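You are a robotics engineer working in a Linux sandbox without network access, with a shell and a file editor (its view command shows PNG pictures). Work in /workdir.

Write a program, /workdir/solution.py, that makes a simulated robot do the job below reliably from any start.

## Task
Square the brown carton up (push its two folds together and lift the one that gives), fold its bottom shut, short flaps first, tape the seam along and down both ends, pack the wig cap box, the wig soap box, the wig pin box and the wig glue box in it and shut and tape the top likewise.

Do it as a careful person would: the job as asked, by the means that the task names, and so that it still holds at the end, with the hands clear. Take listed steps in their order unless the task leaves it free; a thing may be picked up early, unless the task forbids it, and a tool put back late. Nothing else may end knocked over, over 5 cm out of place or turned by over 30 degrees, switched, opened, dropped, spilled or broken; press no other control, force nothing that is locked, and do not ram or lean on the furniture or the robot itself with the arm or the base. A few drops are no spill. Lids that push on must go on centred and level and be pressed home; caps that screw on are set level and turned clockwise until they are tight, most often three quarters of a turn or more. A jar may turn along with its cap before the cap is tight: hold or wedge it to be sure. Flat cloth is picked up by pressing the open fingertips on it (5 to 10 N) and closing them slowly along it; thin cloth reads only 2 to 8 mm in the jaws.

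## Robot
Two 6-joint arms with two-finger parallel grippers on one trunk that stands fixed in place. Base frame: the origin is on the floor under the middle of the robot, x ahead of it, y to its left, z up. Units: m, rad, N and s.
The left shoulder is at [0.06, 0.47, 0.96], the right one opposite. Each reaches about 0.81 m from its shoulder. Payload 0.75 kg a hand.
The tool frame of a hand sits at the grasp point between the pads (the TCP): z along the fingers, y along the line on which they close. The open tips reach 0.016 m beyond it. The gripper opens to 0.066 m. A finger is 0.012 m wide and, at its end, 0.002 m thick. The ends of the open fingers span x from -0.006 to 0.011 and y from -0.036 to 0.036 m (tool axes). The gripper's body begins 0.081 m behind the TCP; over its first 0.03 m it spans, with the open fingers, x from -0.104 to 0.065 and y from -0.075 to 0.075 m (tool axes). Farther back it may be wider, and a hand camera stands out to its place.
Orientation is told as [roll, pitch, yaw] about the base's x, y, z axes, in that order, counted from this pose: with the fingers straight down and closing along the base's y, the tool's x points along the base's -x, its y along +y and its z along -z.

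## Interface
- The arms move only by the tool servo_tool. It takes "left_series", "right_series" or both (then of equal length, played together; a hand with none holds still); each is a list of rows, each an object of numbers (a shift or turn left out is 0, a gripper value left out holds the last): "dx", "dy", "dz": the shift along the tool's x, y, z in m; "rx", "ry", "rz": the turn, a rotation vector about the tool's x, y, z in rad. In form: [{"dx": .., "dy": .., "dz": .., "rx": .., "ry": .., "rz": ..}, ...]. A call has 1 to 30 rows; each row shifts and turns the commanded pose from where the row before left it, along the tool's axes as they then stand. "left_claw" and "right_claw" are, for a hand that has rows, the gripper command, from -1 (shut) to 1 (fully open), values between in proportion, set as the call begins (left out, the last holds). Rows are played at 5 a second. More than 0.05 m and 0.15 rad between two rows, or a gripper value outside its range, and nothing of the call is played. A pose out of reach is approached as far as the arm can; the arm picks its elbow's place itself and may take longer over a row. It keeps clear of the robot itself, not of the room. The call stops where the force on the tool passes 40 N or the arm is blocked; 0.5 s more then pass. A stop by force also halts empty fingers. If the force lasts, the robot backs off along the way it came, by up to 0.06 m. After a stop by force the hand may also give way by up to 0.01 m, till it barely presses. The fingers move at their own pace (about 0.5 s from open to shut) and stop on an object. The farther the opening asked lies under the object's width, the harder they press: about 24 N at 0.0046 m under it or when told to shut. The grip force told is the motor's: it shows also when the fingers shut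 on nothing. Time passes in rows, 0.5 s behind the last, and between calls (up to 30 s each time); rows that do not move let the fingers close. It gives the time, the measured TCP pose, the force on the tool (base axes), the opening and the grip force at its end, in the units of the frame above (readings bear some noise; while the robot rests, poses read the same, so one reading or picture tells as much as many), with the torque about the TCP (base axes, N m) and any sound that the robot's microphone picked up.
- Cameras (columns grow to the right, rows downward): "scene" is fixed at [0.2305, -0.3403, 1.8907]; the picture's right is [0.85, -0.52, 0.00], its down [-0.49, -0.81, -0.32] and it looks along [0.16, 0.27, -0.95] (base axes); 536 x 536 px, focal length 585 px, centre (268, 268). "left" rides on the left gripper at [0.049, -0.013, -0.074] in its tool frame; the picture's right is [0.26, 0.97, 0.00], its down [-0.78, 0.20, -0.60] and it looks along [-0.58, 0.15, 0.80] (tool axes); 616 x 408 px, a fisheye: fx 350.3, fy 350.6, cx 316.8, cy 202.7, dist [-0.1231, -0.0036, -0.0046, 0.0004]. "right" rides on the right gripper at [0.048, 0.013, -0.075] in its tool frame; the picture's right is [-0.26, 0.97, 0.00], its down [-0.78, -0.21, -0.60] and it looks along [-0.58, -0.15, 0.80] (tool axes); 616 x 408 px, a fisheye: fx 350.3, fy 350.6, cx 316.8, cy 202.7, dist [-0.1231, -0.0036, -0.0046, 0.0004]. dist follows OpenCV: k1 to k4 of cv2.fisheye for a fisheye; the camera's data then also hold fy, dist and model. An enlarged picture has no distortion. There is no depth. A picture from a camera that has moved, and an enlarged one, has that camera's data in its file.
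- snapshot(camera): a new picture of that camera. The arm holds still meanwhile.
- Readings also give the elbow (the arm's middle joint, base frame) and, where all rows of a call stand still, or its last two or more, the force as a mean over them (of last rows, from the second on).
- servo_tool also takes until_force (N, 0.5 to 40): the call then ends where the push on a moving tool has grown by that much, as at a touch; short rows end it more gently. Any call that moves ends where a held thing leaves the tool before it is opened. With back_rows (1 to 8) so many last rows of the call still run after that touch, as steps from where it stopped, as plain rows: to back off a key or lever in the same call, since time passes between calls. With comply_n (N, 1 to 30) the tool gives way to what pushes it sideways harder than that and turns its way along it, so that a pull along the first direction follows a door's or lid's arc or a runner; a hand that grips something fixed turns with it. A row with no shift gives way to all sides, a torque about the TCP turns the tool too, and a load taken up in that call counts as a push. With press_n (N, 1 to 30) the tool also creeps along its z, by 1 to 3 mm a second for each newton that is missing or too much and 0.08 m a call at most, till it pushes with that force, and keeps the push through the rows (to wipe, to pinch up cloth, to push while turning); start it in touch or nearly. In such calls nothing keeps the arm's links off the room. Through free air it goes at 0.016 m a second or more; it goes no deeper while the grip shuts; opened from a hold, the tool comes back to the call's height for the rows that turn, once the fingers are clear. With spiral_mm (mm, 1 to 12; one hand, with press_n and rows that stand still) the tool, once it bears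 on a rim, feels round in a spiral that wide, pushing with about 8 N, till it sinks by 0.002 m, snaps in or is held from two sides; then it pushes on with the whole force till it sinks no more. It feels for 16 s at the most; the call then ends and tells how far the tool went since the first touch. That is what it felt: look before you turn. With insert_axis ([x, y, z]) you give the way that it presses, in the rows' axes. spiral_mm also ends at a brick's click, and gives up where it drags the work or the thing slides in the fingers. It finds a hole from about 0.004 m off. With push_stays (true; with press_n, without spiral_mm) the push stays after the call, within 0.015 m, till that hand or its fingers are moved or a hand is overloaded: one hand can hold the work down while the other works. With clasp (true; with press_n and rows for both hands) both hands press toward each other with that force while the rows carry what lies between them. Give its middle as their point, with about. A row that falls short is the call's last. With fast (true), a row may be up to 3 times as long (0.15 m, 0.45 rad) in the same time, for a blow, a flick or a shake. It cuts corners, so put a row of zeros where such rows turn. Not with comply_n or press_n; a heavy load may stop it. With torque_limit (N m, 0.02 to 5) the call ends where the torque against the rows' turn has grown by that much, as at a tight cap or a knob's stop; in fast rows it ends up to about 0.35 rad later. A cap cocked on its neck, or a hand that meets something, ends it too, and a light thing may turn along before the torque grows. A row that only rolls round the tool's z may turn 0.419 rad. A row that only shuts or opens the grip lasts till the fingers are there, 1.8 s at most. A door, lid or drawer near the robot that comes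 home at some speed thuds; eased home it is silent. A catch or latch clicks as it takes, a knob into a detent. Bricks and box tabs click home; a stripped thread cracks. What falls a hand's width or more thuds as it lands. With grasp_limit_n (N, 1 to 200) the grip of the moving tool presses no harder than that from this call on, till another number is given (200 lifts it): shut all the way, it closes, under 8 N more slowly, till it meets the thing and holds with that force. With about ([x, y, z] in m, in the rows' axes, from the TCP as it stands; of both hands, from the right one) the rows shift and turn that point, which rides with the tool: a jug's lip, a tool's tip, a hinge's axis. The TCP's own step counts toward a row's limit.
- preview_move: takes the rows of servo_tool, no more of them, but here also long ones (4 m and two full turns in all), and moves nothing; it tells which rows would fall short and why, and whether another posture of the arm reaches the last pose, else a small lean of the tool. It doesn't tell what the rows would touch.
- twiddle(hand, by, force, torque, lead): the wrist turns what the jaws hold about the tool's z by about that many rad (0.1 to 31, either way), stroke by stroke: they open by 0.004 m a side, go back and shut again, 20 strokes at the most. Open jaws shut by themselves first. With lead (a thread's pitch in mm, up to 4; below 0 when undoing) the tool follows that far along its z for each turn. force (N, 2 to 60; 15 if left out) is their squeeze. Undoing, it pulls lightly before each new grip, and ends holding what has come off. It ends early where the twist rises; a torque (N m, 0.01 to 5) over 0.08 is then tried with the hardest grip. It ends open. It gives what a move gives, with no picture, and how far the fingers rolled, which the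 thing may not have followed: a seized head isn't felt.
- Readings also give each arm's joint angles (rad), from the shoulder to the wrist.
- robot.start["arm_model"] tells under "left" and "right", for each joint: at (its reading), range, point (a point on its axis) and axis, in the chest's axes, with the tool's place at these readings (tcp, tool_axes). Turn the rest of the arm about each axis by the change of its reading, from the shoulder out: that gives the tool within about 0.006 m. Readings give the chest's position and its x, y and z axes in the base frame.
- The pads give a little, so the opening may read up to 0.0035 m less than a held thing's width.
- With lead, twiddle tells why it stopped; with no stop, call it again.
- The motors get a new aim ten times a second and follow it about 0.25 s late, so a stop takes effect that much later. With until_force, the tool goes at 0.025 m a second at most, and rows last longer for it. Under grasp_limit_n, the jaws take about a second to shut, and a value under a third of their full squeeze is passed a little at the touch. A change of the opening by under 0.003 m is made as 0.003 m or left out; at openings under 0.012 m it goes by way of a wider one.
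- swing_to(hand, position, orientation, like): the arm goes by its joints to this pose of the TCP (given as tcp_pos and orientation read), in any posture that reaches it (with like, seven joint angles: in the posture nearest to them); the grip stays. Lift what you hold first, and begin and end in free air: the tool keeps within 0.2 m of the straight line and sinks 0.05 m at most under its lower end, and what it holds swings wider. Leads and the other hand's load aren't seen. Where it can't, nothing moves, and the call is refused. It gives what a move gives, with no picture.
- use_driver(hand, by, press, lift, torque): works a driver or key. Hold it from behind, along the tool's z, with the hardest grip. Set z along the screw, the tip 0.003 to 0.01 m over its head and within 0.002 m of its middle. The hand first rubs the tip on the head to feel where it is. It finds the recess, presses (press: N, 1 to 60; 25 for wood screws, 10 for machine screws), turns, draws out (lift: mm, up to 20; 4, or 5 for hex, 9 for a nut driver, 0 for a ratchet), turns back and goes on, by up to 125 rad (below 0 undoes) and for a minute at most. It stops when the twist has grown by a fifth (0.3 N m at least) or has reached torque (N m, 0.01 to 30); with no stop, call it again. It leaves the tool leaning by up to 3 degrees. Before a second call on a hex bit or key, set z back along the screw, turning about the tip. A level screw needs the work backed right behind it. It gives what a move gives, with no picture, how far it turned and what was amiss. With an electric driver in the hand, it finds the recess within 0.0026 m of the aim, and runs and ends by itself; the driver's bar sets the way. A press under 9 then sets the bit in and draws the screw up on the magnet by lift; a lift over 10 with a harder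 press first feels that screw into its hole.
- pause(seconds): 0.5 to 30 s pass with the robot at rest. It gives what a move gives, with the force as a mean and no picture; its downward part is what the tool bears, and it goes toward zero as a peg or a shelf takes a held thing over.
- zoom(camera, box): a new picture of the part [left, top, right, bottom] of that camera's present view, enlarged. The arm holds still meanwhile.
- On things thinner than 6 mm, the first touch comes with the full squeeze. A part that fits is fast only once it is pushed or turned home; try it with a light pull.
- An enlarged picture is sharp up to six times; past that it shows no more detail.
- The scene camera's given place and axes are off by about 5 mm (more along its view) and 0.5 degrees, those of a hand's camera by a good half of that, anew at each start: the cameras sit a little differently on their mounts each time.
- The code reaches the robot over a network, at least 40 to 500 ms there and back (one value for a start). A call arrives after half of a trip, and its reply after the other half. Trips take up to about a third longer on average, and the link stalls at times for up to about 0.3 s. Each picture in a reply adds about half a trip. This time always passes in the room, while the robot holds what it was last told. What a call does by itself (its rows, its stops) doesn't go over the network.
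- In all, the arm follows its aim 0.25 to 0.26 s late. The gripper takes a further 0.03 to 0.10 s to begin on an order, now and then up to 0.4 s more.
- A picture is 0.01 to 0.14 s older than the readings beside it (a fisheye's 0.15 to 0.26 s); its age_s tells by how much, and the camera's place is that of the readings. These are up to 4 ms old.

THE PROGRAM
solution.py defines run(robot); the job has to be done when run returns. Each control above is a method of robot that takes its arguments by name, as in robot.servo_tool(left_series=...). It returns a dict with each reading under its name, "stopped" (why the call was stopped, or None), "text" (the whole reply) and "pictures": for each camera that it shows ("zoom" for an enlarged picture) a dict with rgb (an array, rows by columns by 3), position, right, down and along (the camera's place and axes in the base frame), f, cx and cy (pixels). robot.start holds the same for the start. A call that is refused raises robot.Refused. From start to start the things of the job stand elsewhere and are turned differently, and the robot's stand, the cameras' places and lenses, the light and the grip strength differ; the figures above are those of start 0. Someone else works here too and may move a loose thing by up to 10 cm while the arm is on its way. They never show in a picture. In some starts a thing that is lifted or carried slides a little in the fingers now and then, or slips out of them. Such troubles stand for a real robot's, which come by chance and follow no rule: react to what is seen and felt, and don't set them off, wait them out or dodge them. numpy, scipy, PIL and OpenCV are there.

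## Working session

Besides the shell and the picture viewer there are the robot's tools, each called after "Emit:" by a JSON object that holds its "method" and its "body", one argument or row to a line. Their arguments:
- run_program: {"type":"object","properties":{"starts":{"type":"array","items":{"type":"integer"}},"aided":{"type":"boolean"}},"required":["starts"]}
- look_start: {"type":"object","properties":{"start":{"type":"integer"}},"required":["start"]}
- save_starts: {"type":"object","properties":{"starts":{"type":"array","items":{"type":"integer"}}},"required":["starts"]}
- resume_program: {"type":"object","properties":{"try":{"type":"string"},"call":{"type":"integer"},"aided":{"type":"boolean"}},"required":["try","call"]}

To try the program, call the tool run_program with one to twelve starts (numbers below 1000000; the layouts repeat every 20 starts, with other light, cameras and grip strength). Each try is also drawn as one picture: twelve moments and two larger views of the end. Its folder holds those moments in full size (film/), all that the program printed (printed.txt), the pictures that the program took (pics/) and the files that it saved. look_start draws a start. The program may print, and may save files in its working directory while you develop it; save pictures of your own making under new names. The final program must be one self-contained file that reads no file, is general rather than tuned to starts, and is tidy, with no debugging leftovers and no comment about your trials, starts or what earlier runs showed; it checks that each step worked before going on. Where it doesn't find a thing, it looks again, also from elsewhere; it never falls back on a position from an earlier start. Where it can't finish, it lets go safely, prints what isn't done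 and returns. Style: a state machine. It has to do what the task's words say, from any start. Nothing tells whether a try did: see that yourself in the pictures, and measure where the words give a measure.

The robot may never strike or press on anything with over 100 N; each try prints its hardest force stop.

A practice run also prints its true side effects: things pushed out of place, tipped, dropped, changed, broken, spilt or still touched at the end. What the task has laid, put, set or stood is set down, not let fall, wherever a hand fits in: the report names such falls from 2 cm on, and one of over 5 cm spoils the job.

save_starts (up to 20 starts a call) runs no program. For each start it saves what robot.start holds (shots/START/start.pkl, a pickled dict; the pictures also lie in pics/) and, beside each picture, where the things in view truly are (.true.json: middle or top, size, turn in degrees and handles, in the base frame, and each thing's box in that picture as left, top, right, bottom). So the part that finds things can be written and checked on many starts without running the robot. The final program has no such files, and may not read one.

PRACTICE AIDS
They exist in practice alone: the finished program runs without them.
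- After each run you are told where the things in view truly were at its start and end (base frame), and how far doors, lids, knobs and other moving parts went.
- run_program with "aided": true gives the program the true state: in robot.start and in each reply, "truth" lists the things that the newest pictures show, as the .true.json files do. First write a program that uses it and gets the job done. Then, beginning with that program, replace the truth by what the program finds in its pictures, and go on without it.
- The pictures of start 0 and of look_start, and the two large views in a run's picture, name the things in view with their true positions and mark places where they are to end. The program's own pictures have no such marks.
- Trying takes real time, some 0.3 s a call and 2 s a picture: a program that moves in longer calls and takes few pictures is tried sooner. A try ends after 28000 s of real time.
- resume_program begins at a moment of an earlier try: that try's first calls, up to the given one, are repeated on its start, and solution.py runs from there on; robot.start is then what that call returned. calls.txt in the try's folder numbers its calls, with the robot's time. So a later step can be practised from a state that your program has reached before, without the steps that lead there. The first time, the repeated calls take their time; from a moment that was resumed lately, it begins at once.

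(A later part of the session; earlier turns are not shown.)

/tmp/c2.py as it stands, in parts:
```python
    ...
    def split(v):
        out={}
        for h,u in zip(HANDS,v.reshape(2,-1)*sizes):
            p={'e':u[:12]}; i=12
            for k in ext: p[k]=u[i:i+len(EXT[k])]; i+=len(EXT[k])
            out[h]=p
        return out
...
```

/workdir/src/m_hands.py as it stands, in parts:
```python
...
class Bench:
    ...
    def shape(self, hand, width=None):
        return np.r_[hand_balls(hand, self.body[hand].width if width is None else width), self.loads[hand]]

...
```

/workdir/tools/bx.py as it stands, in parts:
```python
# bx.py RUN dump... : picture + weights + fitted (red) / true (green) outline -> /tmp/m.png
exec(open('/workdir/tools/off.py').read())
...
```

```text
truly, at the start (base frame, m): brown carton middle [0.5, 0.265, 0.742], turned -90.0 degrees; wig cap box middle [0.386, -0.088, 0.761], turned -92.0 degrees; brown carton inside top [0.456, 0.265, 0.818], turned -90.0 degrees; wig soap box middle [0.472, -0.087, 0.76], turned -90.0 degrees; wig pin box middle [0.554, -0.087, 0.758], turned -89.0 degrees; wig glue box middle [0.626, -0.086, 0.759], turned -87.0 degrees; brown carton back bottom flap middle [0.411, 0.115, 0.751], turned to 0.0 degrees (shut 90.0, open 0.0); order tray middle [0.506, -0.087, 0.745], turned -90.0 degrees; brown carton back wall middle [0.5, 0.115, 0.751], turned to 178.0 degrees (shut 90.0, open 0.0); brown carton left bottom flap middle [0.415, 0.3, 0.748], turned to 0.0 degrees (shut 90.0, open 0.0); brown carton front bottom flap middle [0.411, 0.265, 0.742], turned to 0.0 degrees (shut 90.0, open 0.0); brown carton left wall middle [0.5, 0.3, 0.748], turned to 2.0 degrees (shut 90.0, open 0.0); brown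 carton back top flap middle [0.589, 0.115, 0.751], turned to 0.0 degrees (shut 90.0, open 0.0); brown carton left top flap middle [0.585, 0.3, 0.748], turned to 0.0 degrees (shut 90.0, open 0.0); brown carton front top flap middle [0.589, 0.265, 0.742], turned to 0.0 degrees (shut 90.0, open 0.0); red tape gun middle [0.502, 0.509, 0.773], turned -2.0 degrees
truly, at the end (base frame, m): brown carton middle [0.343, 0.196, 0.792], turned 30.0 degrees; brown carton left top flap middle [0.32, 0.095, 0.839], turned to 90.1 degrees (shut 90.0, open 0.0); brown carton right top flap middle [0.449, 0.166, 0.839], turned to 90.2 degrees (shut 90.0, open 0.0); brown carton left wall middle [0.288, 0.075, 0.792], turned to 87.4 degrees (shut 90.0, open 0.0); brown carton right wall middle [0.481, 0.187, 0.792], turned to 87.4 degrees (shut 90.0, open 0.0); brown carton front top flap middle [0.362, 0.162, 0.843], turned to 90.3 degrees (shut 90.0, open 0.0); red tape gun middle [0.494, 0.509, 0.773], turned -1.0 degrees; brown carton back top flap middle [0.407, 0.099, 0.843], turned to 90.3 degrees (shut 90.0, open 0.0); packing tray middle [0.507, 0.508, 0.745], turned -92.0 degrees; brown carton back wall middle [0.426, 0.066, 0.792], turned to 92.6 degrees (shut 90.0, open 0.0); order tray middle [0.506, -0.087, 0.745], turned -90.0 degrees; carton leaflet middle [0.838, 0.232, 0.873], turned -98.0 degrees
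truly, parts that move: brown carton back bottom flap turns from 90 (shut) to 0 (open) degrees: 0 at the start, -22.6 to 90.3 on the way, 90 at the end; brown carton back wall turns from 90 (shut) to 0 (open) degrees: 178 at the start, 45 to 178 on the way, 92.6 at the end; brown carton left bottom flap turns from 90 (shut) to 0 (open) degrees: 0 at the start, 0 to 146 on the way, 89.7 at the end; brown carton front bottom flap turns from 90 (shut) to 0 (open) degrees: 0 at the start, 0 to 90.3 on the way, 90 at the end; brown carton left wall turns from 90 (shut) to 0 (open) degrees: 2 at the start, 2 to 135 on the way, 87.4 at the end; brown carton back top flap turns from 90 (shut) to 0 (open) degrees: 0 at the start, -70.4 to 90.3 on the way, 90.3 at the end; brown carton left top flap turns from 90 (shut) to 0 (open) degrees: 0 at the start, -2.1 to 146.3 on the way, 90.1 at the end; brown carton front top flap turns from 90 (shut) to 0 (open) degrees: 0 at the start, -71.8 to 90.4 on the way, 90.3 at the end

start 104: the program ran to its end; ended at 1269 s after 765 calls; force stops 0; side effects: none; picture: runs/111_start104/film.png
truly, at the start (base frame, m): wig cap box middle [0.344, -0.198, 0.761], turned -81.0 degrees; brown carton inside top [0.405, 0.215, 0.818], turned -90.0 degrees; wig soap box middle [0.429, -0.18, 0.76], turned -79.0 degrees; wig pin box middle [0.509, -0.164, 0.758], turned -78.0 degrees; wig glue box middle [0.58, -0.15, 0.759], turned -76.0 degrees; order tray middle [0.462, -0.174, 0.745], turned -78.0 degrees; brown carton right bottom flap middle [0.365, 0.03, 0.744], turned to -0.0 degrees (shut 90.0, open 0.0); brown carton right wall middle [0.45, 0.03, 0.744], turned to 2.0 degrees (shut 90.0, open 0.0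); brown carton back bottom flap middle [0.361, 0.065, 0.751], turned to 0.0 degrees (shut 90.0, open 0.0); brown carton back wall middle [0.45, 0.065, 0.751], turned to 178.0 degrees (shut 90.0, open 0.0); brown carton left bottom flap middle [0.365, 0.25, 0.748], turned to 0.0 degrees (shut 90.0, open 0.0); brown carton left wall middle [0.45, 0.25, 0.748], turned to 2.0 degrees (shut 90.0, open 0.0); brown carton front bottom flap middle [0.361, 0.215, 0.742], turned to 0.0 degrees (shut 90.0, open 0.0); brown carton back top flap middle [0.539, 0.065, 0.751], turned to 0.0 degrees (shut 90.0, open 0.0); brown carton left top flap middle [0.535, 0.25, 0.748], turned to 0.0 degrees (shut 90.0, open 0.0); brown carton front top flap middle [0.539, 0.215, 0.742], turned to 0.0 degrees (shut 90.0, open 0.0)
truly, at the end (base frame, m): brown carton middle [0.344, 0.168, 0.792], turned 33.0 degrees; brown carton left top flap middle [0.326, 0.067, 0.839], turned to 90.1 degrees (shut 90.0, open 0.0); brown carton right top flap middle [0.451, 0.145, 0.839], turned to 90.0 degrees (shut 90.0, open 0.0); brown carton left wall middle [0.295, 0.044, 0.792], turned to 87.5 degrees (shut 90.0, open 0.0); brown carton right wall middle [0.483, 0.167, 0.792], turned to 87.5 degrees (shut 90.0, open 0.0); red tape gun middle [0.427, 0.486, 0.773], turned -7.0 degrees; brown carton back top flap middle [0.413, 0.075, 0.843], turned to 90.3 degrees (shut 90.0, open 0.0); brown carton front top flap middle [0.365, 0.136, 0.843], turned to 90.3 degrees (shut 90.0, open 0.0); packing tray middle [0.459, 0.477, 0.745], turned -98.0 degrees; brown carton back wall middle [0.434, 0.043, 0.792], turned to 92.5 degrees (shut 90.0, open 0.0); order tray middle [0.462, -0.174, 0.745], turned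 -78.0 degrees; carton leaflet middle [0.788, 0.147, 0.873], turned -100.0 degrees
truly, parts that move: brown carton right bottom flap turns from 90 (shut) to 0 (open) degrees: -0 at the start, -0.1 to 153.4 on the way, 89.8 at the end; brown carton right wall turns from 90 (shut) to 0 (open) degrees: 2 at the start, 2 to 135 on the way, 87.5 at the end; brown carton back bottom flap turns from 90 (shut) to 0 (open) degrees: 0 at the start, -12.2 to 90.4 on the way, 90 at the end; brown carton back wall turns from 90 (shut) to 0 (open) degrees: 178 at the start, 45 to 178 on the way, 92.5 at the end; brown carton left bottom flap turns from 90 (shut) to 0 (open) degrees: 0 at the start, 0 to 144.8 on the way, 89.7 at the end; brown carton left wall turns from 90 (shut) to 0 (open) degrees: 2 at the start, 2 to 135 on the way, 87.5 at the end; brown carton front bottom flap turns from 90 (shut) to 0 (open) degrees: 0 at the start, 0 to 90.4 on the way, 90 at the end; brown carton back top flap turns from 90 (shut) to 0 (open) degrees: 0 at the start, -76.3 to 90.3 on the way, 90.3 at the end

start 105: the program ran to its end; ended at 1113 s after 618 calls; force stops 0; side effects: none; picture: runs/111_start105/film.png
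truly, at the start (base frame, m): brown carton middle [0.45, 0.165, 0.742], turned -90.0 degrees; wig cap box middle [0.342, -0.246, 0.761], turned -95.0 degrees; brown carton inside top [0.405, 0.165, 0.818], turned -90.0 degrees; wig soap box middle [0.428, -0.249, 0.76], turned -93.0 degrees; wig pin box middle [0.51, -0.253, 0.758], turned -92.0 degrees; wig glue box middle [0.582, -0.256, 0.759], turned -90.0 degrees; brown carton back bottom flap middle [0.361, 0.015, 0.751], turned to 0.0 degrees (shut 90.0, open 0.0); brown carton front bottom flap middle [0.361, 0.165, 0.742], turned to 0.0 degrees (shut 90.0, open 0.0); brown carton left bottom flap middle [0.365, 0.2, 0.748], turned to 0.0 degrees (shut 90.0, open 0.0); brown carton back wall middle [0.45, 0.015, 0.751], turned to 178.0 degrees (shut 90.0, open 0.0); brown carton left wall middle [0.45, 0.2, 0.748], turned to 2.0 degrees (shut 90.0, open 0.0); brown carton back top flap middle [0.539, 0.015, 0.751], turned to 0.0 degrees (shut 90.0, open 0.0); brown carton front top flap middle [0.539, 0.165, 0.742], turned to 0.0 degrees (shut 90.0, open 0.0); brown carton left top flap middle [0.535, 0.2, 0.748], turned to 0.0 degrees (shut 90.0, open 0.0); order tray middle [0.462, -0.251, 0.745], turned -93.0 degrees; red tape gun middle [0.466, 0.413, 0.773], turned -1.0 degrees
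truly, at the end (base frame, m): brown carton middle [0.342, 0.17, 0.792], turned 32.0 degrees; red tape gun middle [0.414, 0.41, 0.773], turned -1.0 degrees; brown carton left top flap middle [0.322, 0.068, 0.839], turned to 90.1 degrees (shut 90.0, open 0.0); packing tray middle [0.47, 0.414, 0.745], turned -91.0 degrees; brown carton right top flap middle [0.448, 0.144, 0.839], turned to 90.0 degrees (shut 90.0, open 0.0); brown carton left wall middle [0.29, 0.047, 0.792], turned to 87.9 degrees (shut 90.0, open 0.0); brown carton right wall middle [0.48, 0.165, 0.792], turned to 87.9 degrees (shut 90.0, open 0.0); brown carton back top flap middle [0.408, 0.074, 0.843], turned to 90.3 degrees (shut 90.0, open 0.0); brown carton front top flap middle [0.363, 0.137, 0.843], turned to 90.3 degrees (shut 90.0, open 0.0); brown carton back wall middle [0.428, 0.042, 0.792], turned to 92.1 degrees (shut 90.0, open 0.0); order tray middle [0.462, -0.251, 0.745], turned -93.0 degrees; carton leaflet middle [0.794, 0.115, 0.873], turned -91.0 degrees
truly, parts that move: brown carton back bottom flap turns from 90 (shut) to 0 (open) degrees: 0 at the start, -12.8 to 90.4 on the way, 90 at the end; brown carton front bottom flap turns from 90 (shut) to 0 (open) degrees: 0 at the start, 0 to 90.4 on the way, 90 at the end; brown carton left bottom flap turns from 90 (shut) to 0 (open) degrees: 0 at the start, 0 to 151.2 on the way, 89.7 at the end; brown carton back wall turns from 90 (shut) to 0 (open) degrees: 178 at the start, 45 to 178 on the way, 92.1 at the end; brown carton left wall turns from 90 (shut) to 0 (open) degrees: 2 at the start, 2 to 135 on the way, 87.9 at the end; brown carton back top flap turns from 90 (shut) to 0 (open) degrees: 0 at the start, -74.5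 to 90.3 on the way, 90.3 at the end; brown carton front top flap turns from 90 (shut) to 0 (open) degrees: 0 at the start, -65 to 90.4 on the way, 90.3 at the end; brown carton left top flap turns from 90 (shut) to 0 (open) degrees: 0 at the start, 0 to 146.3 on the way, 90.1 at the end

start 106: the program ran to its end; ended at 1066 s after 648 calls; force stops 0; side effects: none; picture: runs/111_start106/film.png
truly, at the start (base frame, m): brown carton middle [0.35, 0.265, 0.742], turned -90.0 degrees; wig cap box middle [0.219, -0.114, 0.761], turned -91.0 degrees; brown carton inside top [0.306, 0.265, 0.818], turned -90.0 degrees; wig soap box middle [0.305, -0.112, 0.76], turned -89.0 degrees; wig pin box middle [0.387, -0.109, 0.758], turned -87.0 degrees; wig glue box middle [0.459, -0.107, 0.759], turned -86.0 degrees; order tray middle [0.339, -0.111, 0.745], turned -88.0 degrees; brown carton back wall middle [0.35, 0.115, 0.751], turned to 178.0 degrees (shut 90.0, open 0.0); brown carton right bottom flap middle [0.265, 0.08, 0.744], turned to -0.0 degrees (shut 90.0, open 0.0); brown carton back top flap middle [0.439, 0.115, 0.751], turned to 0.0 degrees (shut 90.0, open 0.0); brown carton back bottom flap middle [0.261, 0.115, 0.751], turned to 0.0 degrees (shut 90.0, open 0.0); brown carton left top flap middle [0.435, 0.3, 0.748], turned to 0.0 degrees (shut 90.0, open 0.0); brown carton left wall middle [0.35, 0.3, 0.748], turned to 2.0 degrees (shut 90.0, open 0.0); brown carton front top flap middle [0.439, 0.265, 0.742], turned to 0.0 degrees (shut 90.0, open 0.0); red tape gun middle [0.362, 0.507, 0.773], turned -2.0 degrees; brown carton left bottom flap middle [0.265, 0.3, 0.748], turned to 0.0 degrees (shut 90.0, open 0.0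)
truly, at the end (base frame, m): brown carton middle [0.34, 0.177, 0.792], turned 30.0 degrees; brown carton left top flap middle [0.317, 0.077, 0.839], turned to 90.1 degrees (shut 90.0, open 0.0); brown carton right top flap middle [0.446, 0.148, 0.839], turned to 90.2 degrees (shut 90.0, open 0.0); brown carton right wall middle [0.479, 0.169, 0.792], turned to 87.4 degrees (shut 90.0, open 0.0); brown carton left wall middle [0.285, 0.056, 0.792], turned to 87.4 degrees (shut 90.0, open 0.0); order tray middle [0.339, -0.111, 0.745], turned -88.0 degrees; brown carton front top flap middle [0.36, 0.144, 0.843], turned to 90.3 degrees (shut 90.0, open 0.0); carton leaflet middle [0.674, 0.241, 0.873], turned -93.0 degrees; brown carton back top flap middle [0.404, 0.081, 0.843], turned to 90.2 degrees (shut 90.0, open 0.0); brown carton back wall middle [0.423, 0.048, 0.792], turned to 92.6 degrees (shut 90.0, open 0.0); red tape gun middle [0.353, 0.508, 0.773], turned 1.0 degrees; packing tray middle [0.367, 0.507, 0.745], turned -92.0 degrees
truly, parts that move: brown carton back wall turns from 90 (shut) to 0 (open) degrees: 178 at the start, 45 to 178 on the way, 92.6 at the end; brown carton right bottom flap turns from 90 (shut) to 0 (open) degrees: -0 at the start, -0 to 148.5 on the way, 89.8 at the end; brown carton back top flap turns from 90 (shut) to 0 (open) degrees: 0 at the start, -71.6 to 90.3 on the way, 90.2 at the end; brown carton back bottom flap turns from 90 (shut) to 0 (open) degrees: 0 at the start, -29.3 to 90.3 on the way, 90 at the end; brown carton left top flap turns from 90 (shut) to 0 (open) degrees: 0 at the start, 0 to 146.3 on the way, 90.1 at the end; brown carton left wall turns from 90 (shut) to 0 (open) degrees: 2 at the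 start, 2 to 135 on the way, 87.4 at the end; brown carton front top flap turns from 90 (shut) to 0 (open) degrees: 0 at the start, -72.5 to 90.4 on the way, 90.3 at the end; brown carton left bottom flap turns from 90 (shut) to 0 (open) degrees: 0 at the start, 0 to 147 on the way, 89.7 at the end

start 107: the program ran to its end; ended at 1129 s after 639 calls; force stops 0; side effects: none; picture: runs/111_start107/film.png
truly, at the start (base frame, m): brown carton middle [0.45, 0.165, 0.742], turned -90.0 degrees; wig cap box middle [0.325, -0.231, 0.761], turned -99.0 degrees; brown carton inside top [0.405, 0.165, 0.818], turned -90.0 degrees; wig soap box middle [0.411, -0.241, 0.76], turned -97.0 degrees; wig pin box middle [0.492, -0.25, 0.758], turned -95.0 degrees; wig glue box middle [0.564, -0.258, 0.759], turned -94.0 degrees; brown carton left bottom flap middle [0.365, 0.2, 0.748], turned to 0.0 degrees (shut 90.0, open 0.0); brown carton front bottom flap middle [0.361, 0.165, 0.742], turned to 0.0 degrees (shut 90.0, open 0.0); brown carton left wall middle [0.45, 0.2, 0.748], turned to 2.0 degrees (shut 90.0, open 0.0); brown carton back bottom flap middle [0.361, 0.015, 0.751], turned to 0.0 degrees (shut 90.0, open 0.0); brown carton left top flap middle [0.535, 0.2, 0.748], turned to 0.0 degrees (shut 90.0, open 0.0); brown carton back wall middle [0.45, 0.015, 0.751], turned to 178.0 degrees (shut 90.0, open 0.0); brown carton front top flap middle [0.539, 0.165, 0.742], turned to 0.0 degrees (shut 90.0, open 0.0); order tray middle [0.445, -0.244, 0.745], turned -96.0 degrees; brown carton back top flap middle [0.539, 0.015, 0.751], turned to 0.0 degrees (shut 90.0, open 0.0); red tape gun middle [0.466, 0.395, 0.773], turned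 0.0 degrees
truly, at the end (base frame, m): brown carton middle [0.338, 0.176, 0.792], turned 31.0 degrees; red tape gun middle [0.448, 0.397, 0.773], turned 2.0 degrees; packing tray middle [0.47, 0.395, 0.745], turned -90.0 degrees; brown carton left top flap middle [0.316, 0.076, 0.839], turned to 90.1 degrees (shut 90.0, open 0.0); brown carton right top flap middle [0.444, 0.149, 0.839], turned to 90.0 degrees (shut 90.0, open 0.0); brown carton left wall middle [0.285, 0.055, 0.792], turned to 87.4 degrees (shut 90.0, open 0.0); brown carton right wall middle [0.476, 0.17, 0.792], turned to 87.4 degrees (shut 90.0, open 0.0); brown carton front top flap middle [0.358, 0.144, 0.843], turned to 90.3 degrees (shut 90.0, open 0.0); brown carton back top flap middle [0.403, 0.081, 0.843], turned to 90.3 degrees (shut 90.0, open 0.0); brown carton back wall middle [0.423, 0.048, 0.792], turned to 92.6 degrees (shut 90.0, open 0.0); order tray middle [0.445, -0.244, 0.745], turned -96.0 degrees; carton leaflet middle [0.795, 0.112, 0.873], turned -80.0 degrees
truly, parts that move: brown carton left bottom flap turns from 90 (shut) to 0 (open) degrees: 0 at the start, 0 to 149.9 on the way, 89.7 at the end; brown carton front bottom flap turns from 90 (shut) to 0 (open) degrees: 0 at the start, -5.9 to 90.4 on the way, 90 at the end; brown carton left wall turns from 90 (shut) to 0 (open) degrees: 2 at the start, 2 to 135 on the way, 87.4 at the end; brown carton back bottom flap turns from 90 (shut) to 0 (open) degrees: 0 at the start, -12.1 to 90.4 on the way, 90 at the end; brown carton left top flap turns from 90 (shut) to 0 (open) degrees: 0 at the start, 0 to 146.5 on the way, 90.1 at the end; brown carton back wall turns from 90 (shut) to 0 (open) degrees: 178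 at the start, 45 to 178 on the way, 92.6 at the end; brown carton front top flap turns from 90 (shut) to 0 (open) degrees: 0 at the start, -66.9 to 90.4 on the way, 90.3 at the end; brown carton back top flap turns from 90 (shut) to 0 (open) degrees: 0 at the start, -78.1 to 90.3 on the way, 90.3 at the end

start 108: the program ran to its end; ended at 1131 s after 654 calls; force stops 0; side effects: none; picture: runs/111_start108/film.png
truly, at the start (base frame, m): wig cap box middle [0.336, -0.218, 0.761], turned -80.0 degrees; brown carton inside top [0.405, 0.215, 0.818], turned -90.0 degrees; wig soap box middle [0.42, -0.2, 0.76], turned -78.0 degrees; wig pin box middle [0.5, -0.182, 0.758], turned -77.0 degrees; wig glue box middle [0.571, -0.167, 0.759], turned -75.0 degrees; brown carton left bottom flap middle [0.365, 0.25, 0.748], turned to 0.0 degrees (shut 90.0, open 0.0); brown carton front bottom flap middle [0.361, 0.215, 0.742], turned to 0.0 degrees (shut 90.0, open 0.0); brown carton left wall middle [0.45, 0.25, 0.748], turned to 2.0 degrees (shut 90.0, open 0.0); brown carton back bottom flap middle [0.361, 0.065, 0.751], turned to 0.0 degrees (shut 90.0, open 0.0); brown carton back wall middle [0.45, 0.065, 0.751], turned to 178.0 degrees (shut 90.0, open 0.0); brown carton left top flap middle [0.535, 0.25, 0.748], turned to 0.0 degrees (shut 90.0, open 0.0); brown carton front top flap middle [0.539, 0.215, 0.742], turned to 0.0 degrees (shut 90.0, open 0.0); brown carton right bottom flap middle [0.365, 0.03, 0.744], turned to -0.0 degrees (shut 90.0, open 0.0); brown carton right wall middle [0.45, 0.03, 0.744], turned to 2.0 degrees (shut 90.0, open 0.0); brown carton back top flap middle [0.539, 0.065, 0.751], turned to 0.0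 degrees (shut 90.0, open 0.0); brown carton right top flap middle [0.535, 0.03, 0.744], turned to -0.0 degrees (shut 90.0, open 0.0)
truly, at the end (base frame, m): brown carton middle [0.337, 0.165, 0.792], turned 33.0 degrees; brown carton left top flap middle [0.318, 0.061, 0.839], turned to 90.3 degrees (shut 90.0, open 0.0); brown carton right top flap middle [0.442, 0.141, 0.839], turned to 90.2 degrees (shut 90.0, open 0.0); brown carton left wall middle [0.286, 0.04, 0.792], turned to 89.2 degrees (shut 90.0, open 0.0); brown carton right wall middle [0.474, 0.162, 0.792], turned to 89.2 degrees (shut 90.0, open 0.0); red tape gun middle [0.447, 0.481, 0.773], turned -7.0 degrees; brown carton front top flap middle [0.358, 0.133, 0.843], turned to 90.3 degrees (shut 90.0, open 0.0); brown carton back top flap middle [0.402, 0.069, 0.843], turned to 90.3 degrees (shut 90.0, open 0.0); packing tray middle [0.463, 0.476, 0.745], turned -98.0 degrees; brown carton back wall middle [0.423, 0.037, 0.792], turned to 90.8 degrees (shut 90.0, open 0.0); order tray middle [0.454, -0.193, 0.745], turned -78.0 degrees; carton leaflet middle [0.792, 0.179, 0.873], turned -82.0 degrees
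truly, parts that move: brown carton left bottom flap turns from 90 (shut) to 0 (open) degrees: 0 at the start, 0 to 148.9 on the way, 89.7 at the end; brown carton front bottom flap turns from 90 (shut) to 0 (open) degrees: 0 at the start, 0 to 90.4 on the way, 90 at the end; brown carton left wall turns from 90 (shut) to 0 (open) degrees: 2 at the start, 2 to 135 on the way, 89.2 at the end; brown carton back bottom flap turns from 90 (shut) to 0 (open) degrees: 0 at the start, -29.4 to 90.4 on the way, 90 at the end; brown carton back wall turns from 90 (shut) to 0 (open) degrees: 178 at the start, 45 to 178 on the way, 90.8 at the end; brown carton left top flap turns from 90 (shut) to 0 (open) degrees: 0 at the start, 0 to 146.4 on the way, 90.3 at the end; brown carton front top flap turns from 90 (shut) to 0 (open) degrees: 0 at the start, -75.1 to 90.4 on the way, 90.3 at the end; brown carton right bottom flap turns from 90 (shut) to 0 (open) degrees: -0 at the start, -0.1 to 149.8 on the way, 89.7 at the end

start 109: the program ran to its end; ended at 1031 s after 591 calls; force stops 0; side effects: none; picture: runs/111_start109/film.png
truly, at the start (base frame, m): brown carton middle [0.4, 0.165, 0.742], turned -90.0 degrees; wig cap box middle [0.278, -0.202, 0.761], turned -97.0 degrees; brown carton inside top [0.355, 0.165, 0.818], turned -90.0 degrees; wig soap box middle [0.364, -0.209, 0.76], turned -95.0 degrees; wig pin box middle [0.445, -0.216, 0.758], turned -94.0 degrees; wig glue box middle [0.517, -0.222, 0.759], turned -92.0 degrees; brown carton back bottom flap middle [0.311, 0.015, 0.751], turned to 0.0 degrees (shut 90.0, open 0.0); order tray middle [0.398, -0.212, 0.745], turned -95.0 degrees; brown carton back wall middle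 [0.4, 0.015, 0.751], turned to 178.0 degrees (shut 90.0, open 0.0); brown carton back top flap middle [0.489, 0.015, 0.751], turned to 0.0 degrees (shut 90.0, open 0.0); brown carton left bottom flap middle [0.315, 0.2, 0.748], turned to 0.0 degrees (shut 90.0, open 0.0); brown carton front bottom flap middle [0.311, 0.165, 0.742], turned to 0.0 degrees (shut 90.0, open 0.0); brown carton left wall middle [0.4, 0.2, 0.748], turned to 2.0 degrees (shut 90.0, open 0.0); brown carton left top flap middle [0.485, 0.2, 0.748], turned to 0.0 degrees (shut 90.0, open 0.0); brown carton front top flap middle [0.489, 0.165, 0.742], turned to 0.0 degrees (shut 90.0, open 0.0); red tape gun middle [0.401, 0.418, 0.773], turned -4.0 degrees
truly, at the end (base frame, m): brown carton middle [0.343, 0.176, 0.792], turned 31.0 degrees; red tape gun middle [0.39, 0.422, 0.773], turned -1.0 degrees; brown carton left top flap middle [0.321, 0.075, 0.839], turned to 90.1 degrees (shut 90.0, open 0.0); packing tray middle [0.406, 0.418, 0.745], turned -94.0 degrees; brown carton right top flap middle [0.45, 0.148, 0.839], turned to 90.1 degrees (shut 90.0, open 0.0); brown carton left wall middle [0.289, 0.054, 0.792], turned to 87.4 degrees (shut 90.0, open 0.0); brown carton right wall middle [0.482, 0.168, 0.792], turned to 87.4 degrees (shut 90.0, open 0.0); brown carton back top flap middle [0.408, 0.08, 0.843], turned to 90.3 degrees (shut 90.0, open 0.0); brown carton front top flap middle [0.363, 0.143, 0.843], turned to 90.3 degrees (shut 90.0, open 0.0); brown carton back wall middle [0.427, 0.047, 0.792], turned to 92.6 degrees (shut 90.0, open 0.0); order tray middle [0.397, -0.212, 0.745], turned -95.0 degrees; carton leaflet middle [0.742, 0.099, 0.873], turned -86.0 degrees
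truly, parts that move: brown carton back bottom flap turns from 90 (shut) to 0 (open) degrees: 0 at the start, -24.1 to 90.5 on the way, 90 at the end; brown carton back wall turns from 90 (shut) to 0 (open) degrees: 178 at the start, 45 to 178 on the way, 92.6 at the end; brown carton back top flap turns from 90 (shut) to 0 (open) degrees: 0 at the start, -75.7 to 90.3 on the way, 90.3 at the end; brown carton left bottom flap turns from 90 (shut) to 0 (open) degrees: 0 at the start, 0 to 152.7 on the way, 89.7 at the end; brown carton front bottom flap turns from 90 (shut) to 0 (open) degrees: 0 at the start, 0 to 90.5 on the way, 90 at the end; brown carton left wall turns from 90 (shut) to 0 (open) degrees: 2 at the start, 2 to 135 on the way, 87.4 at the end; brown carton left top flap turns from 90 (shut) to 0 (open) degrees: 0 at the start, 0 to 146.2 on the way, 90.1 at the end; brown carton front top flap turns from 90 (shut) to 0 (open) degrees: 0 at the start, -66 to 90.3 on the way, 90.3 at the end

start 110: the program ran to its end; ended at 1128 s after 597 calls; force stops 0; side effects: none; picture: runs/111_start110/film.png
truly, at the start (base frame, m): wig cap box middle [0.242, -0.18, 0.761], turned -96.0 degrees; brown carton inside top [0.301, 0.195, 0.818], turned -92.0 degrees; wig soap box middle [0.328, -0.186, 0.76], turned -95.0 degrees; wig pin box middle [0.41, -0.192, 0.758], turned -93.0 degrees; wig glue box middle [0.482, -0.197, 0.759], turned -92.0 degrees; brown carton left wall middle [0.347, 0.228, 0.748], turned to 2.0 degrees (shut 90.0, open 0.0); brown carton left top flap middle [0.432, 0.225, 0.748], turned to 0.0 degrees (shut 90.0, open 0.0); brown carton front top flap middle [0.435, 0.19, 0.742], turned to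 0.0 degrees (shut 90.0, open 0.0); brown carton left bottom flap middle [0.262, 0.231, 0.748], turned to 0.0 degrees (shut 90.0, open 0.0); brown carton right wall middle [0.339, 0.008, 0.744], turned to 2.0 degrees (shut 90.0, open 0.0); brown carton front bottom flap middle [0.257, 0.196, 0.742], turned to 0.0 degrees (shut 90.0, open 0.0); order tray middle [0.362, -0.189, 0.745], turned -94.0 degrees; brown carton back wall middle [0.34, 0.043, 0.751], turned to 178.0 degrees (shut 90.0, open 0.0); brown carton right bottom flap middle [0.254, 0.011, 0.744], turned to -0.0 degrees (shut 90.0, open 0.0); brown carton back top flap middle [0.429, 0.04, 0.751], turned to 0.0 degrees (shut 90.0, open 0.0); brown carton back bottom flap middle [0.252, 0.047, 0.751], turned to 0.0 degrees (shut 90.0, open 0.0)
truly, at the end (base frame, m): brown carton middle [0.346, 0.169, 0.792], turned 29.0 degrees; brown carton left top flap middle [0.32, 0.068, 0.839], turned to 90.2 degrees (shut 90.0, open 0.0); brown carton right top flap middle [0.45, 0.138, 0.839], turned to 90.0 degrees (shut 90.0, open 0.0); brown carton left wall middle [0.288, 0.049, 0.792], turned to 88.1 degrees (shut 90.0, open 0.0); brown carton right wall middle [0.483, 0.157, 0.792], turned to 88.1 degrees (shut 90.0, open 0.0); brown carton front top flap middle [0.364, 0.136, 0.843], turned to 90.3 degrees (shut 90.0, open 0.0); brown carton back top flap middle [0.406, 0.07, 0.843], turned to 90.3 degrees (shut 90.0, open 0.0); order tray middle [0.362, -0.189, 0.745], turned -94.0 degrees; red tape gun middle [0.349, 0.496, 0.773], turned -8.0 degrees; brown carton back wall middle [0.425, 0.037, 0.792], turned to 91.9 degrees (shut 90.0, open 0.0); carton leaflet middle [0.678, 0.158, 0.873],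 turned -96.0 degrees; packing tray middle [0.362, 0.49, 0.745], turned -101.0 degrees
truly, parts that move: brown carton left wall turns from 90 (shut) to 0 (open) degrees: 2 at the start, 2 to 135 on the way, 88.1 at the end; brown carton left top flap turns from 90 (shut) to 0 (open) degrees: 0 at the start, -0.1 to 146.5 on the way, 90.2 at the end; brown carton front top flap turns from 90 (shut) to 0 (open) degrees: 0 at the start, -68.8 to 90.3 on the way, 90.3 at the end; brown carton left bottom flap turns from 90 (shut) to 0 (open) degrees: 0 at the start, 0 to 154.1 on the way, 89.7 at the end; brown carton right wall turns from 90 (shut) to 0 (open) degrees: 2 at the start, 2 to 135 on the way, 88.1 at the end; brown carton front bottom flap turns from 90 (shut) to 0 (open) degrees: 0 at the start, 0 to 90.5 on the way, 90 at the end; brown carton back wall turns from 90 (shut) to 0 (open) degrees: 178 at the start, 45 to 178 on the way, 91.9 at the end; brown carton right bottom flap turns from 90 (shut) to 0 (open) degrees: -0 at the start, -0 to 152.1 on the way, 89.7 at the end

start 111: the program ran to its end; ended at 1065 s after 607 calls; force stops 0; side effects: none; picture: runs/111_start111/film.png
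truly, at the start (base frame, m): brown carton middle [0.5, 0.215, 0.742], turned -90.0 degrees; wig cap box middle [0.383, -0.179, 0.761], turned -101.0 degrees; brown carton inside top [0.455, 0.215, 0.818], turned -90.0 degrees; wig soap box middle [0.468, -0.192, 0.76], turned -99.0 degrees; wig pin box middle [0.549, -0.204, 0.758], turned -98.0 degrees; wig glue box middle [0.62, -0.215, 0.759], turned -96.0 degrees; order tray middle [0.501, -0.197, 0.745], turned -99.0 degrees; brown carton right bottom flap middle [0.415, 0.03, 0.744], turned to -0.0 degrees (shut 90.0, open 0.0); brown carton back bottom flap middle [0.411, 0.065, 0.751], turned to 0.0 degrees (shut 90.0, open 0.0); brown carton left bottom flap middle [0.415, 0.25, 0.748], turned to 0.0 degrees (shut 90.0, open 0.0); brown carton front bottom flap middle [0.411, 0.215, 0.742], turned to 0.0 degrees (shut 90.0, open 0.0); brown carton back wall middle [0.5, 0.065, 0.751], turned to 178.0 degrees (shut 90.0, open 0.0); brown carton left wall middle [0.5, 0.25, 0.748], turned to 2.0 degrees (shut 90.0, open 0.0); brown carton back top flap middle [0.589, 0.065, 0.751], turned to 0.0 degrees (shut 90.0, open 0.0); brown carton left top flap middle [0.585, 0.25, 0.748], turned to 0.0 degrees (shut 90.0, open 0.0); brown carton front top flap middle [0.589, 0.215, 0.742], turned to 0.0 degrees (shut 90.0, open 0.0)
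truly, at the end (base frame, m): brown carton middle [0.35, 0.165, 0.792], turned 32.0 degrees; brown carton left top flap middle [0.329, 0.062, 0.839], turned to 90.1 degrees (shut 90.0, open 0.0); brown carton right top flap middle [0.455, 0.138, 0.839], turned to 90.0 degrees (shut 90.0, open 0.0); brown carton right wall middle [0.487, 0.159, 0.792], turned to 88.6 degrees (shut 90.0, open 0.0); brown carton left wall middle [0.297, 0.041, 0.792], turned to 88.6 degrees (shut 90.0, open 0.0); red tape gun middle [0.502, 0.48, 0.773], turned 8.0 degrees; brown carton front top flap middle [0.37, 0.132, 0.843], turned to 90.3 degrees (shut 90.0, open 0.0); packing tray middle [0.516, 0.477, 0.745], turned -83.0 degrees; brown carton back top flap middle [0.414, 0.068, 0.843], turned to 90.3 degrees (shut 90.0, open 0.0); brown carton back wall middle [0.434, 0.036, 0.792], turned to 91.4 degrees (shut 90.0, open 0.0); order tray middle [0.501, -0.197, 0.745], turned -99.0 degrees; carton leaflet middle [0.835, 0.134, 0.873], turned -83.0 degrees
truly, parts that move: brown carton right bottom flap turns from 90 (shut) to 0 (open) degrees: -0 at the start, -0.1 to 149.9 on the way, 89.8 at the end; brown carton back bottom flap turns from 90 (shut) to 0 (open) degrees: 0 at the start, -12.2 to 90.3 on the way, 90 at the end; brown carton left bottom flap turns from 90 (shut) to 0 (open) degrees: 0 at the start, 0 to 145.8 on the way, 89.7 at the end; brown carton front bottom flap turns from 90 (shut) to 0 (open) degrees: 0 at the start, -1.3 to 90.3 on the way, 90 at the end; brown carton back wall turns from 90 (shut) to 0 (open) degrees: 178 at the start, 45 to 178 on the way, 91.4 at the end; brown carton left wall turns from 90 (shut) to 0 (open) degrees: 2 at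 the start, 2 to 135 on the way, 88.6 at the end; brown carton back top flap turns from 90 (shut) to 0 (open) degrees: 0 at the start, -74.9 to 90.3 on the way, 90.3 at the end; brown carton left top flap turns from 90 (shut) to 0 (open) degrees: 0 at the start, 0 to 146.3 on the way, 90.1 at the end
```

```bash
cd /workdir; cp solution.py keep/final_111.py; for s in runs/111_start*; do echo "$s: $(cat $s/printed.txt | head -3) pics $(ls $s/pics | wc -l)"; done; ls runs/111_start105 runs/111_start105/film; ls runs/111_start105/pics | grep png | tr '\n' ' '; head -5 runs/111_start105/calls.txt
```

```text
runs/111_start100:  pics 198
runs/111_start101:  pics 174
runs/111_start102:  pics 184
runs/111_start103:  pics 190
runs/111_start104:  pics 214
runs/111_start105:  pics 182
runs/111_start106:  pics 186
runs/111_start107:  pics 194
runs/111_start108:  pics 198
runs/111_start109:  pics 178
runs/111_start110:  pics 178
runs/111_start111:  pics 184
runs/111_start105:
calls.txt
film
film.png
pics
printed.txt
solution.py

runs/111_start105/film:
00_0s.png
01_22s.png
02_75s.png
03_117s.png
04_175s.png
05_259s.png
06_378s.png
07_468s.png
08_647s.png
09_796s.png
10_1045s.png
11_1113s.png
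000_left.png 000_right.png 000_scene.png 002_left.png 003_right.png 006_left.png 010_left.png 014_left.png 018_left.png 021_left.png 025_left.png 028_left.png 032_left.png 035_right.png 039_right.png 043_right.png 046_right.png 050_right.png 053_right.png 057_right.png 060_right.png 067_left.png 068_right.png 084_left.png 085_right.png 129_left.png 130_right.png 147_left.png 148_right.png 165_left.png 166_right.png 183_left.png 184_right.png 201_left.png 202_right.png 206_left.png 212_left.png 231_right.png 235_right.png 273_right.png 277_right.png 293_left.png 299_left.png 300_right.png 320_left.png 321_right.png 338_left.png 339_right.png 355_left.png 356_right.png 371_left.png 372_right.png 376_right.png 382_right.png 396_right.png 398_left.png 402_right.png 408_right.png 422_right.png 424_left.png 428_right.png 434_right.png 448_right.png 450_left.png 454_right.png 460_right.png 473_right.png 475_left.png 481_left.png 482_right.png 497_left.png 498_right.png 514_left.png 515_right.png 530_left.png 531_right.png 546_left.png 547_right.png 552_left.png 557_left.png 571_left.png 572_right.png 576_left.png 581_left.png 600_right.png 604_right.png 640_right.png 645_right.png 661_left.png 667_left.png 668_right.png 1 1.1 s pause
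2 1.3 s snapshot
3 1.5 s snapshot
4 3.8 s swing_to
5 5.0 s pause
```

View /workdir/runs/111_start105/film.png

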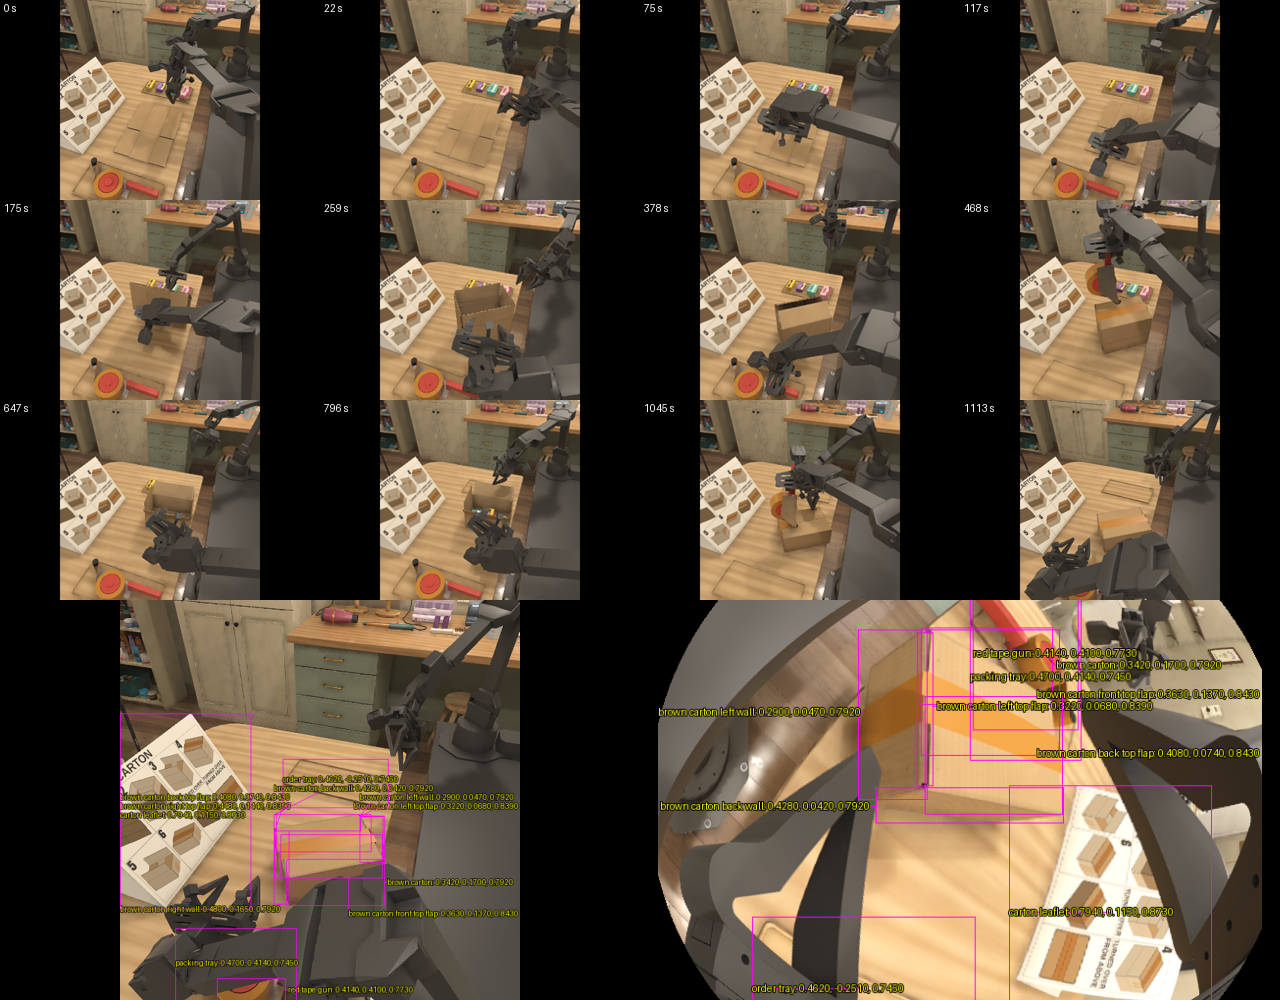

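```bash
cd /workdir && python3 - <<'E'
import cv2,glob,numpy as np
fs=sorted(glob.glob('runs/111_start105/film/*.png'))
ims=[]
for f in fs:
    im=cv2.imread(f); h,w=im.shape[:2]; c=im[int(h*.7):,:int(w*.65)]
    c=cv2.resize(c,(420,194)); cv2.putText(c,f.split('/')[-1],(5,15),0,.5,(0,0,255),1); ims.append(c)
cv2.imwrite('/tmp/m.png',np.vstack([np.hstack(ims[i:i+3]) for i in range(0,12,3)]))
ims=[]
for s in range(100,112):
    d='runs/111_start%d/pics/'%s
    for h in ('left','right'):
        f=sorted(glob.glob(d+'*_%s.png'%h))[-1]; im=cv2.imread(f)[0:330,110:500]
        im=cv2.resize(im,None,fx=.66,fy=.66,interpolation=cv2.INTER_AREA); cv2.putText(im,'%d %s'%(s,f.split('/')[-1][:5]),(5,15),0,.5,(0,0,255),1); ims.append(im)
cv2.imwrite('/tmp/m2.png',np.vstack([np.hstack(ims[i:i+6]) for i in range(0,24,6)]))
E
```

```text
(no output)
```

View /tmp/m.png

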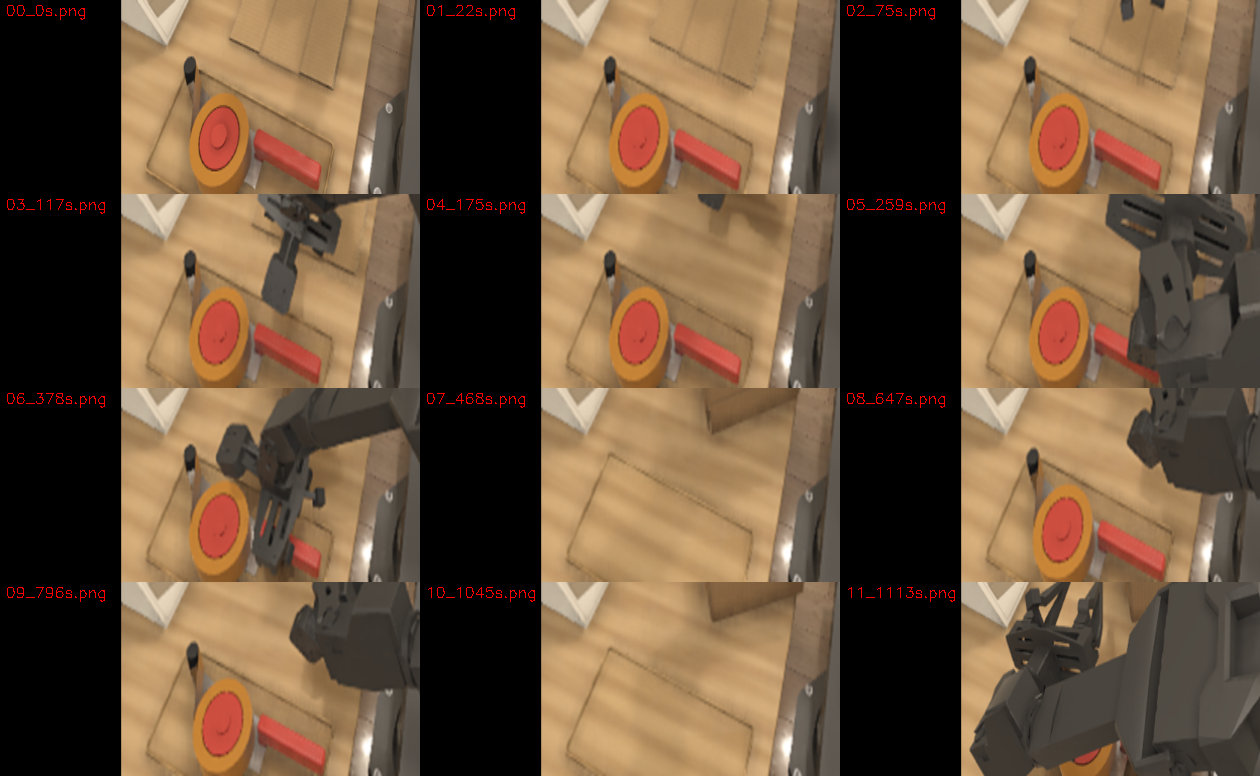

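View /tmp/m2.png

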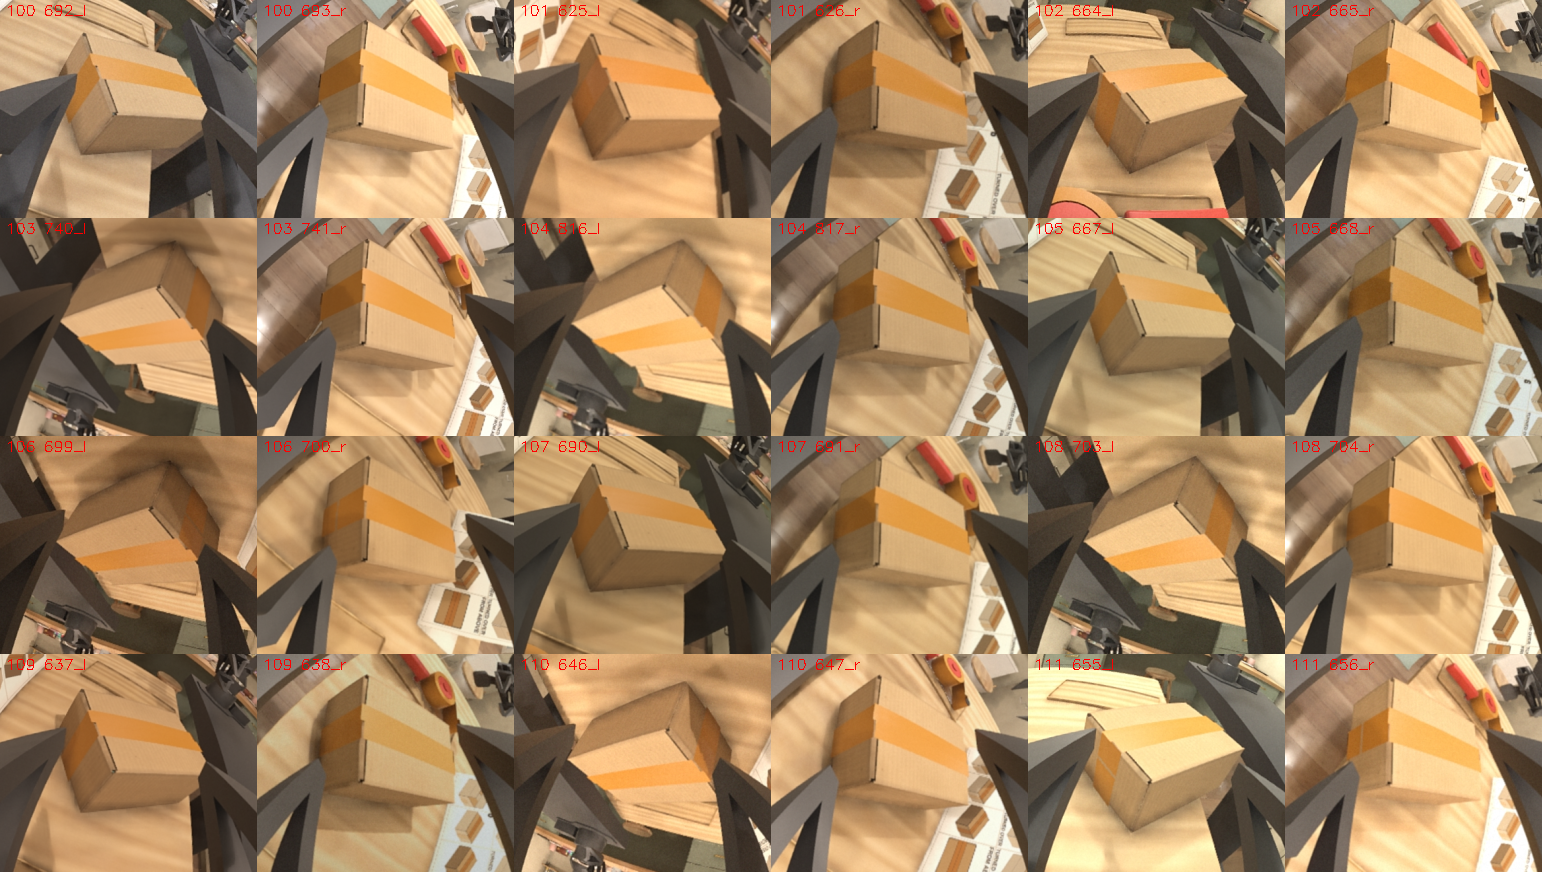

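```bash
cd /workdir && python3 - <<'E'
import cv2,glob,numpy as np
ims=[]
for n in ('206_left','293_left','576_left','581_left','600_right','604_right','640_right','645_right','661_left'):
    im=cv2.imread('runs/111_start105/pics/%s.png'%n); im=cv2.resize(im,None,fx=.75,fy=.75,interpolation=cv2.INTER_AREA); cv2.putText(im,n,(5,15),0,.5,(0,0,255),1); ims.append(im)
cv2.imwrite('/tmp/m.png',np.vstack([np.hstack(ims[i:i+3]) for i in range(0,9,3)]))
E
tail -32 runs/111_start105/calls.txt | tr '\n' ';'
```

```text
586 1066.8 s servo_tool;587 1068.2 s swing_to;588 1069.5 s swing_to;589 1070.9 s servo_tool;590 1072.1 s pause;591 1072.3 s snapshot;592 1078.6 s servo_tool;593 1079.5 s servo_tool;594 1080.7 s pause;595 1080.8 s snapshot;596 1083.1 s swing_to;597 1084.8 s swing_to;598 1086.5 s servo_tool;599 1087.8 s servo_tool;600 1090.1 s servo_tool;601 1091.7 s servo_tool;602 1093.8 s servo_tool;603 1095.3 s servo_tool;604 1098.2 s servo_tool;605 1099.4 s servo_tool;606 1100.9 s servo_tool;607 1102.7 s swing_to;608 1104.1 s servo_tool;609 1105.2 s pause;610 1105.4 s snapshot;611 1107.5 s swing_to;612 1108.3 s servo_tool;613 1110.7 s swing_to;614 1111.6 s servo_tool;615 1112.8 s pause;616 1112.9 s snapshot;617 1113.2 s snapshot;
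```

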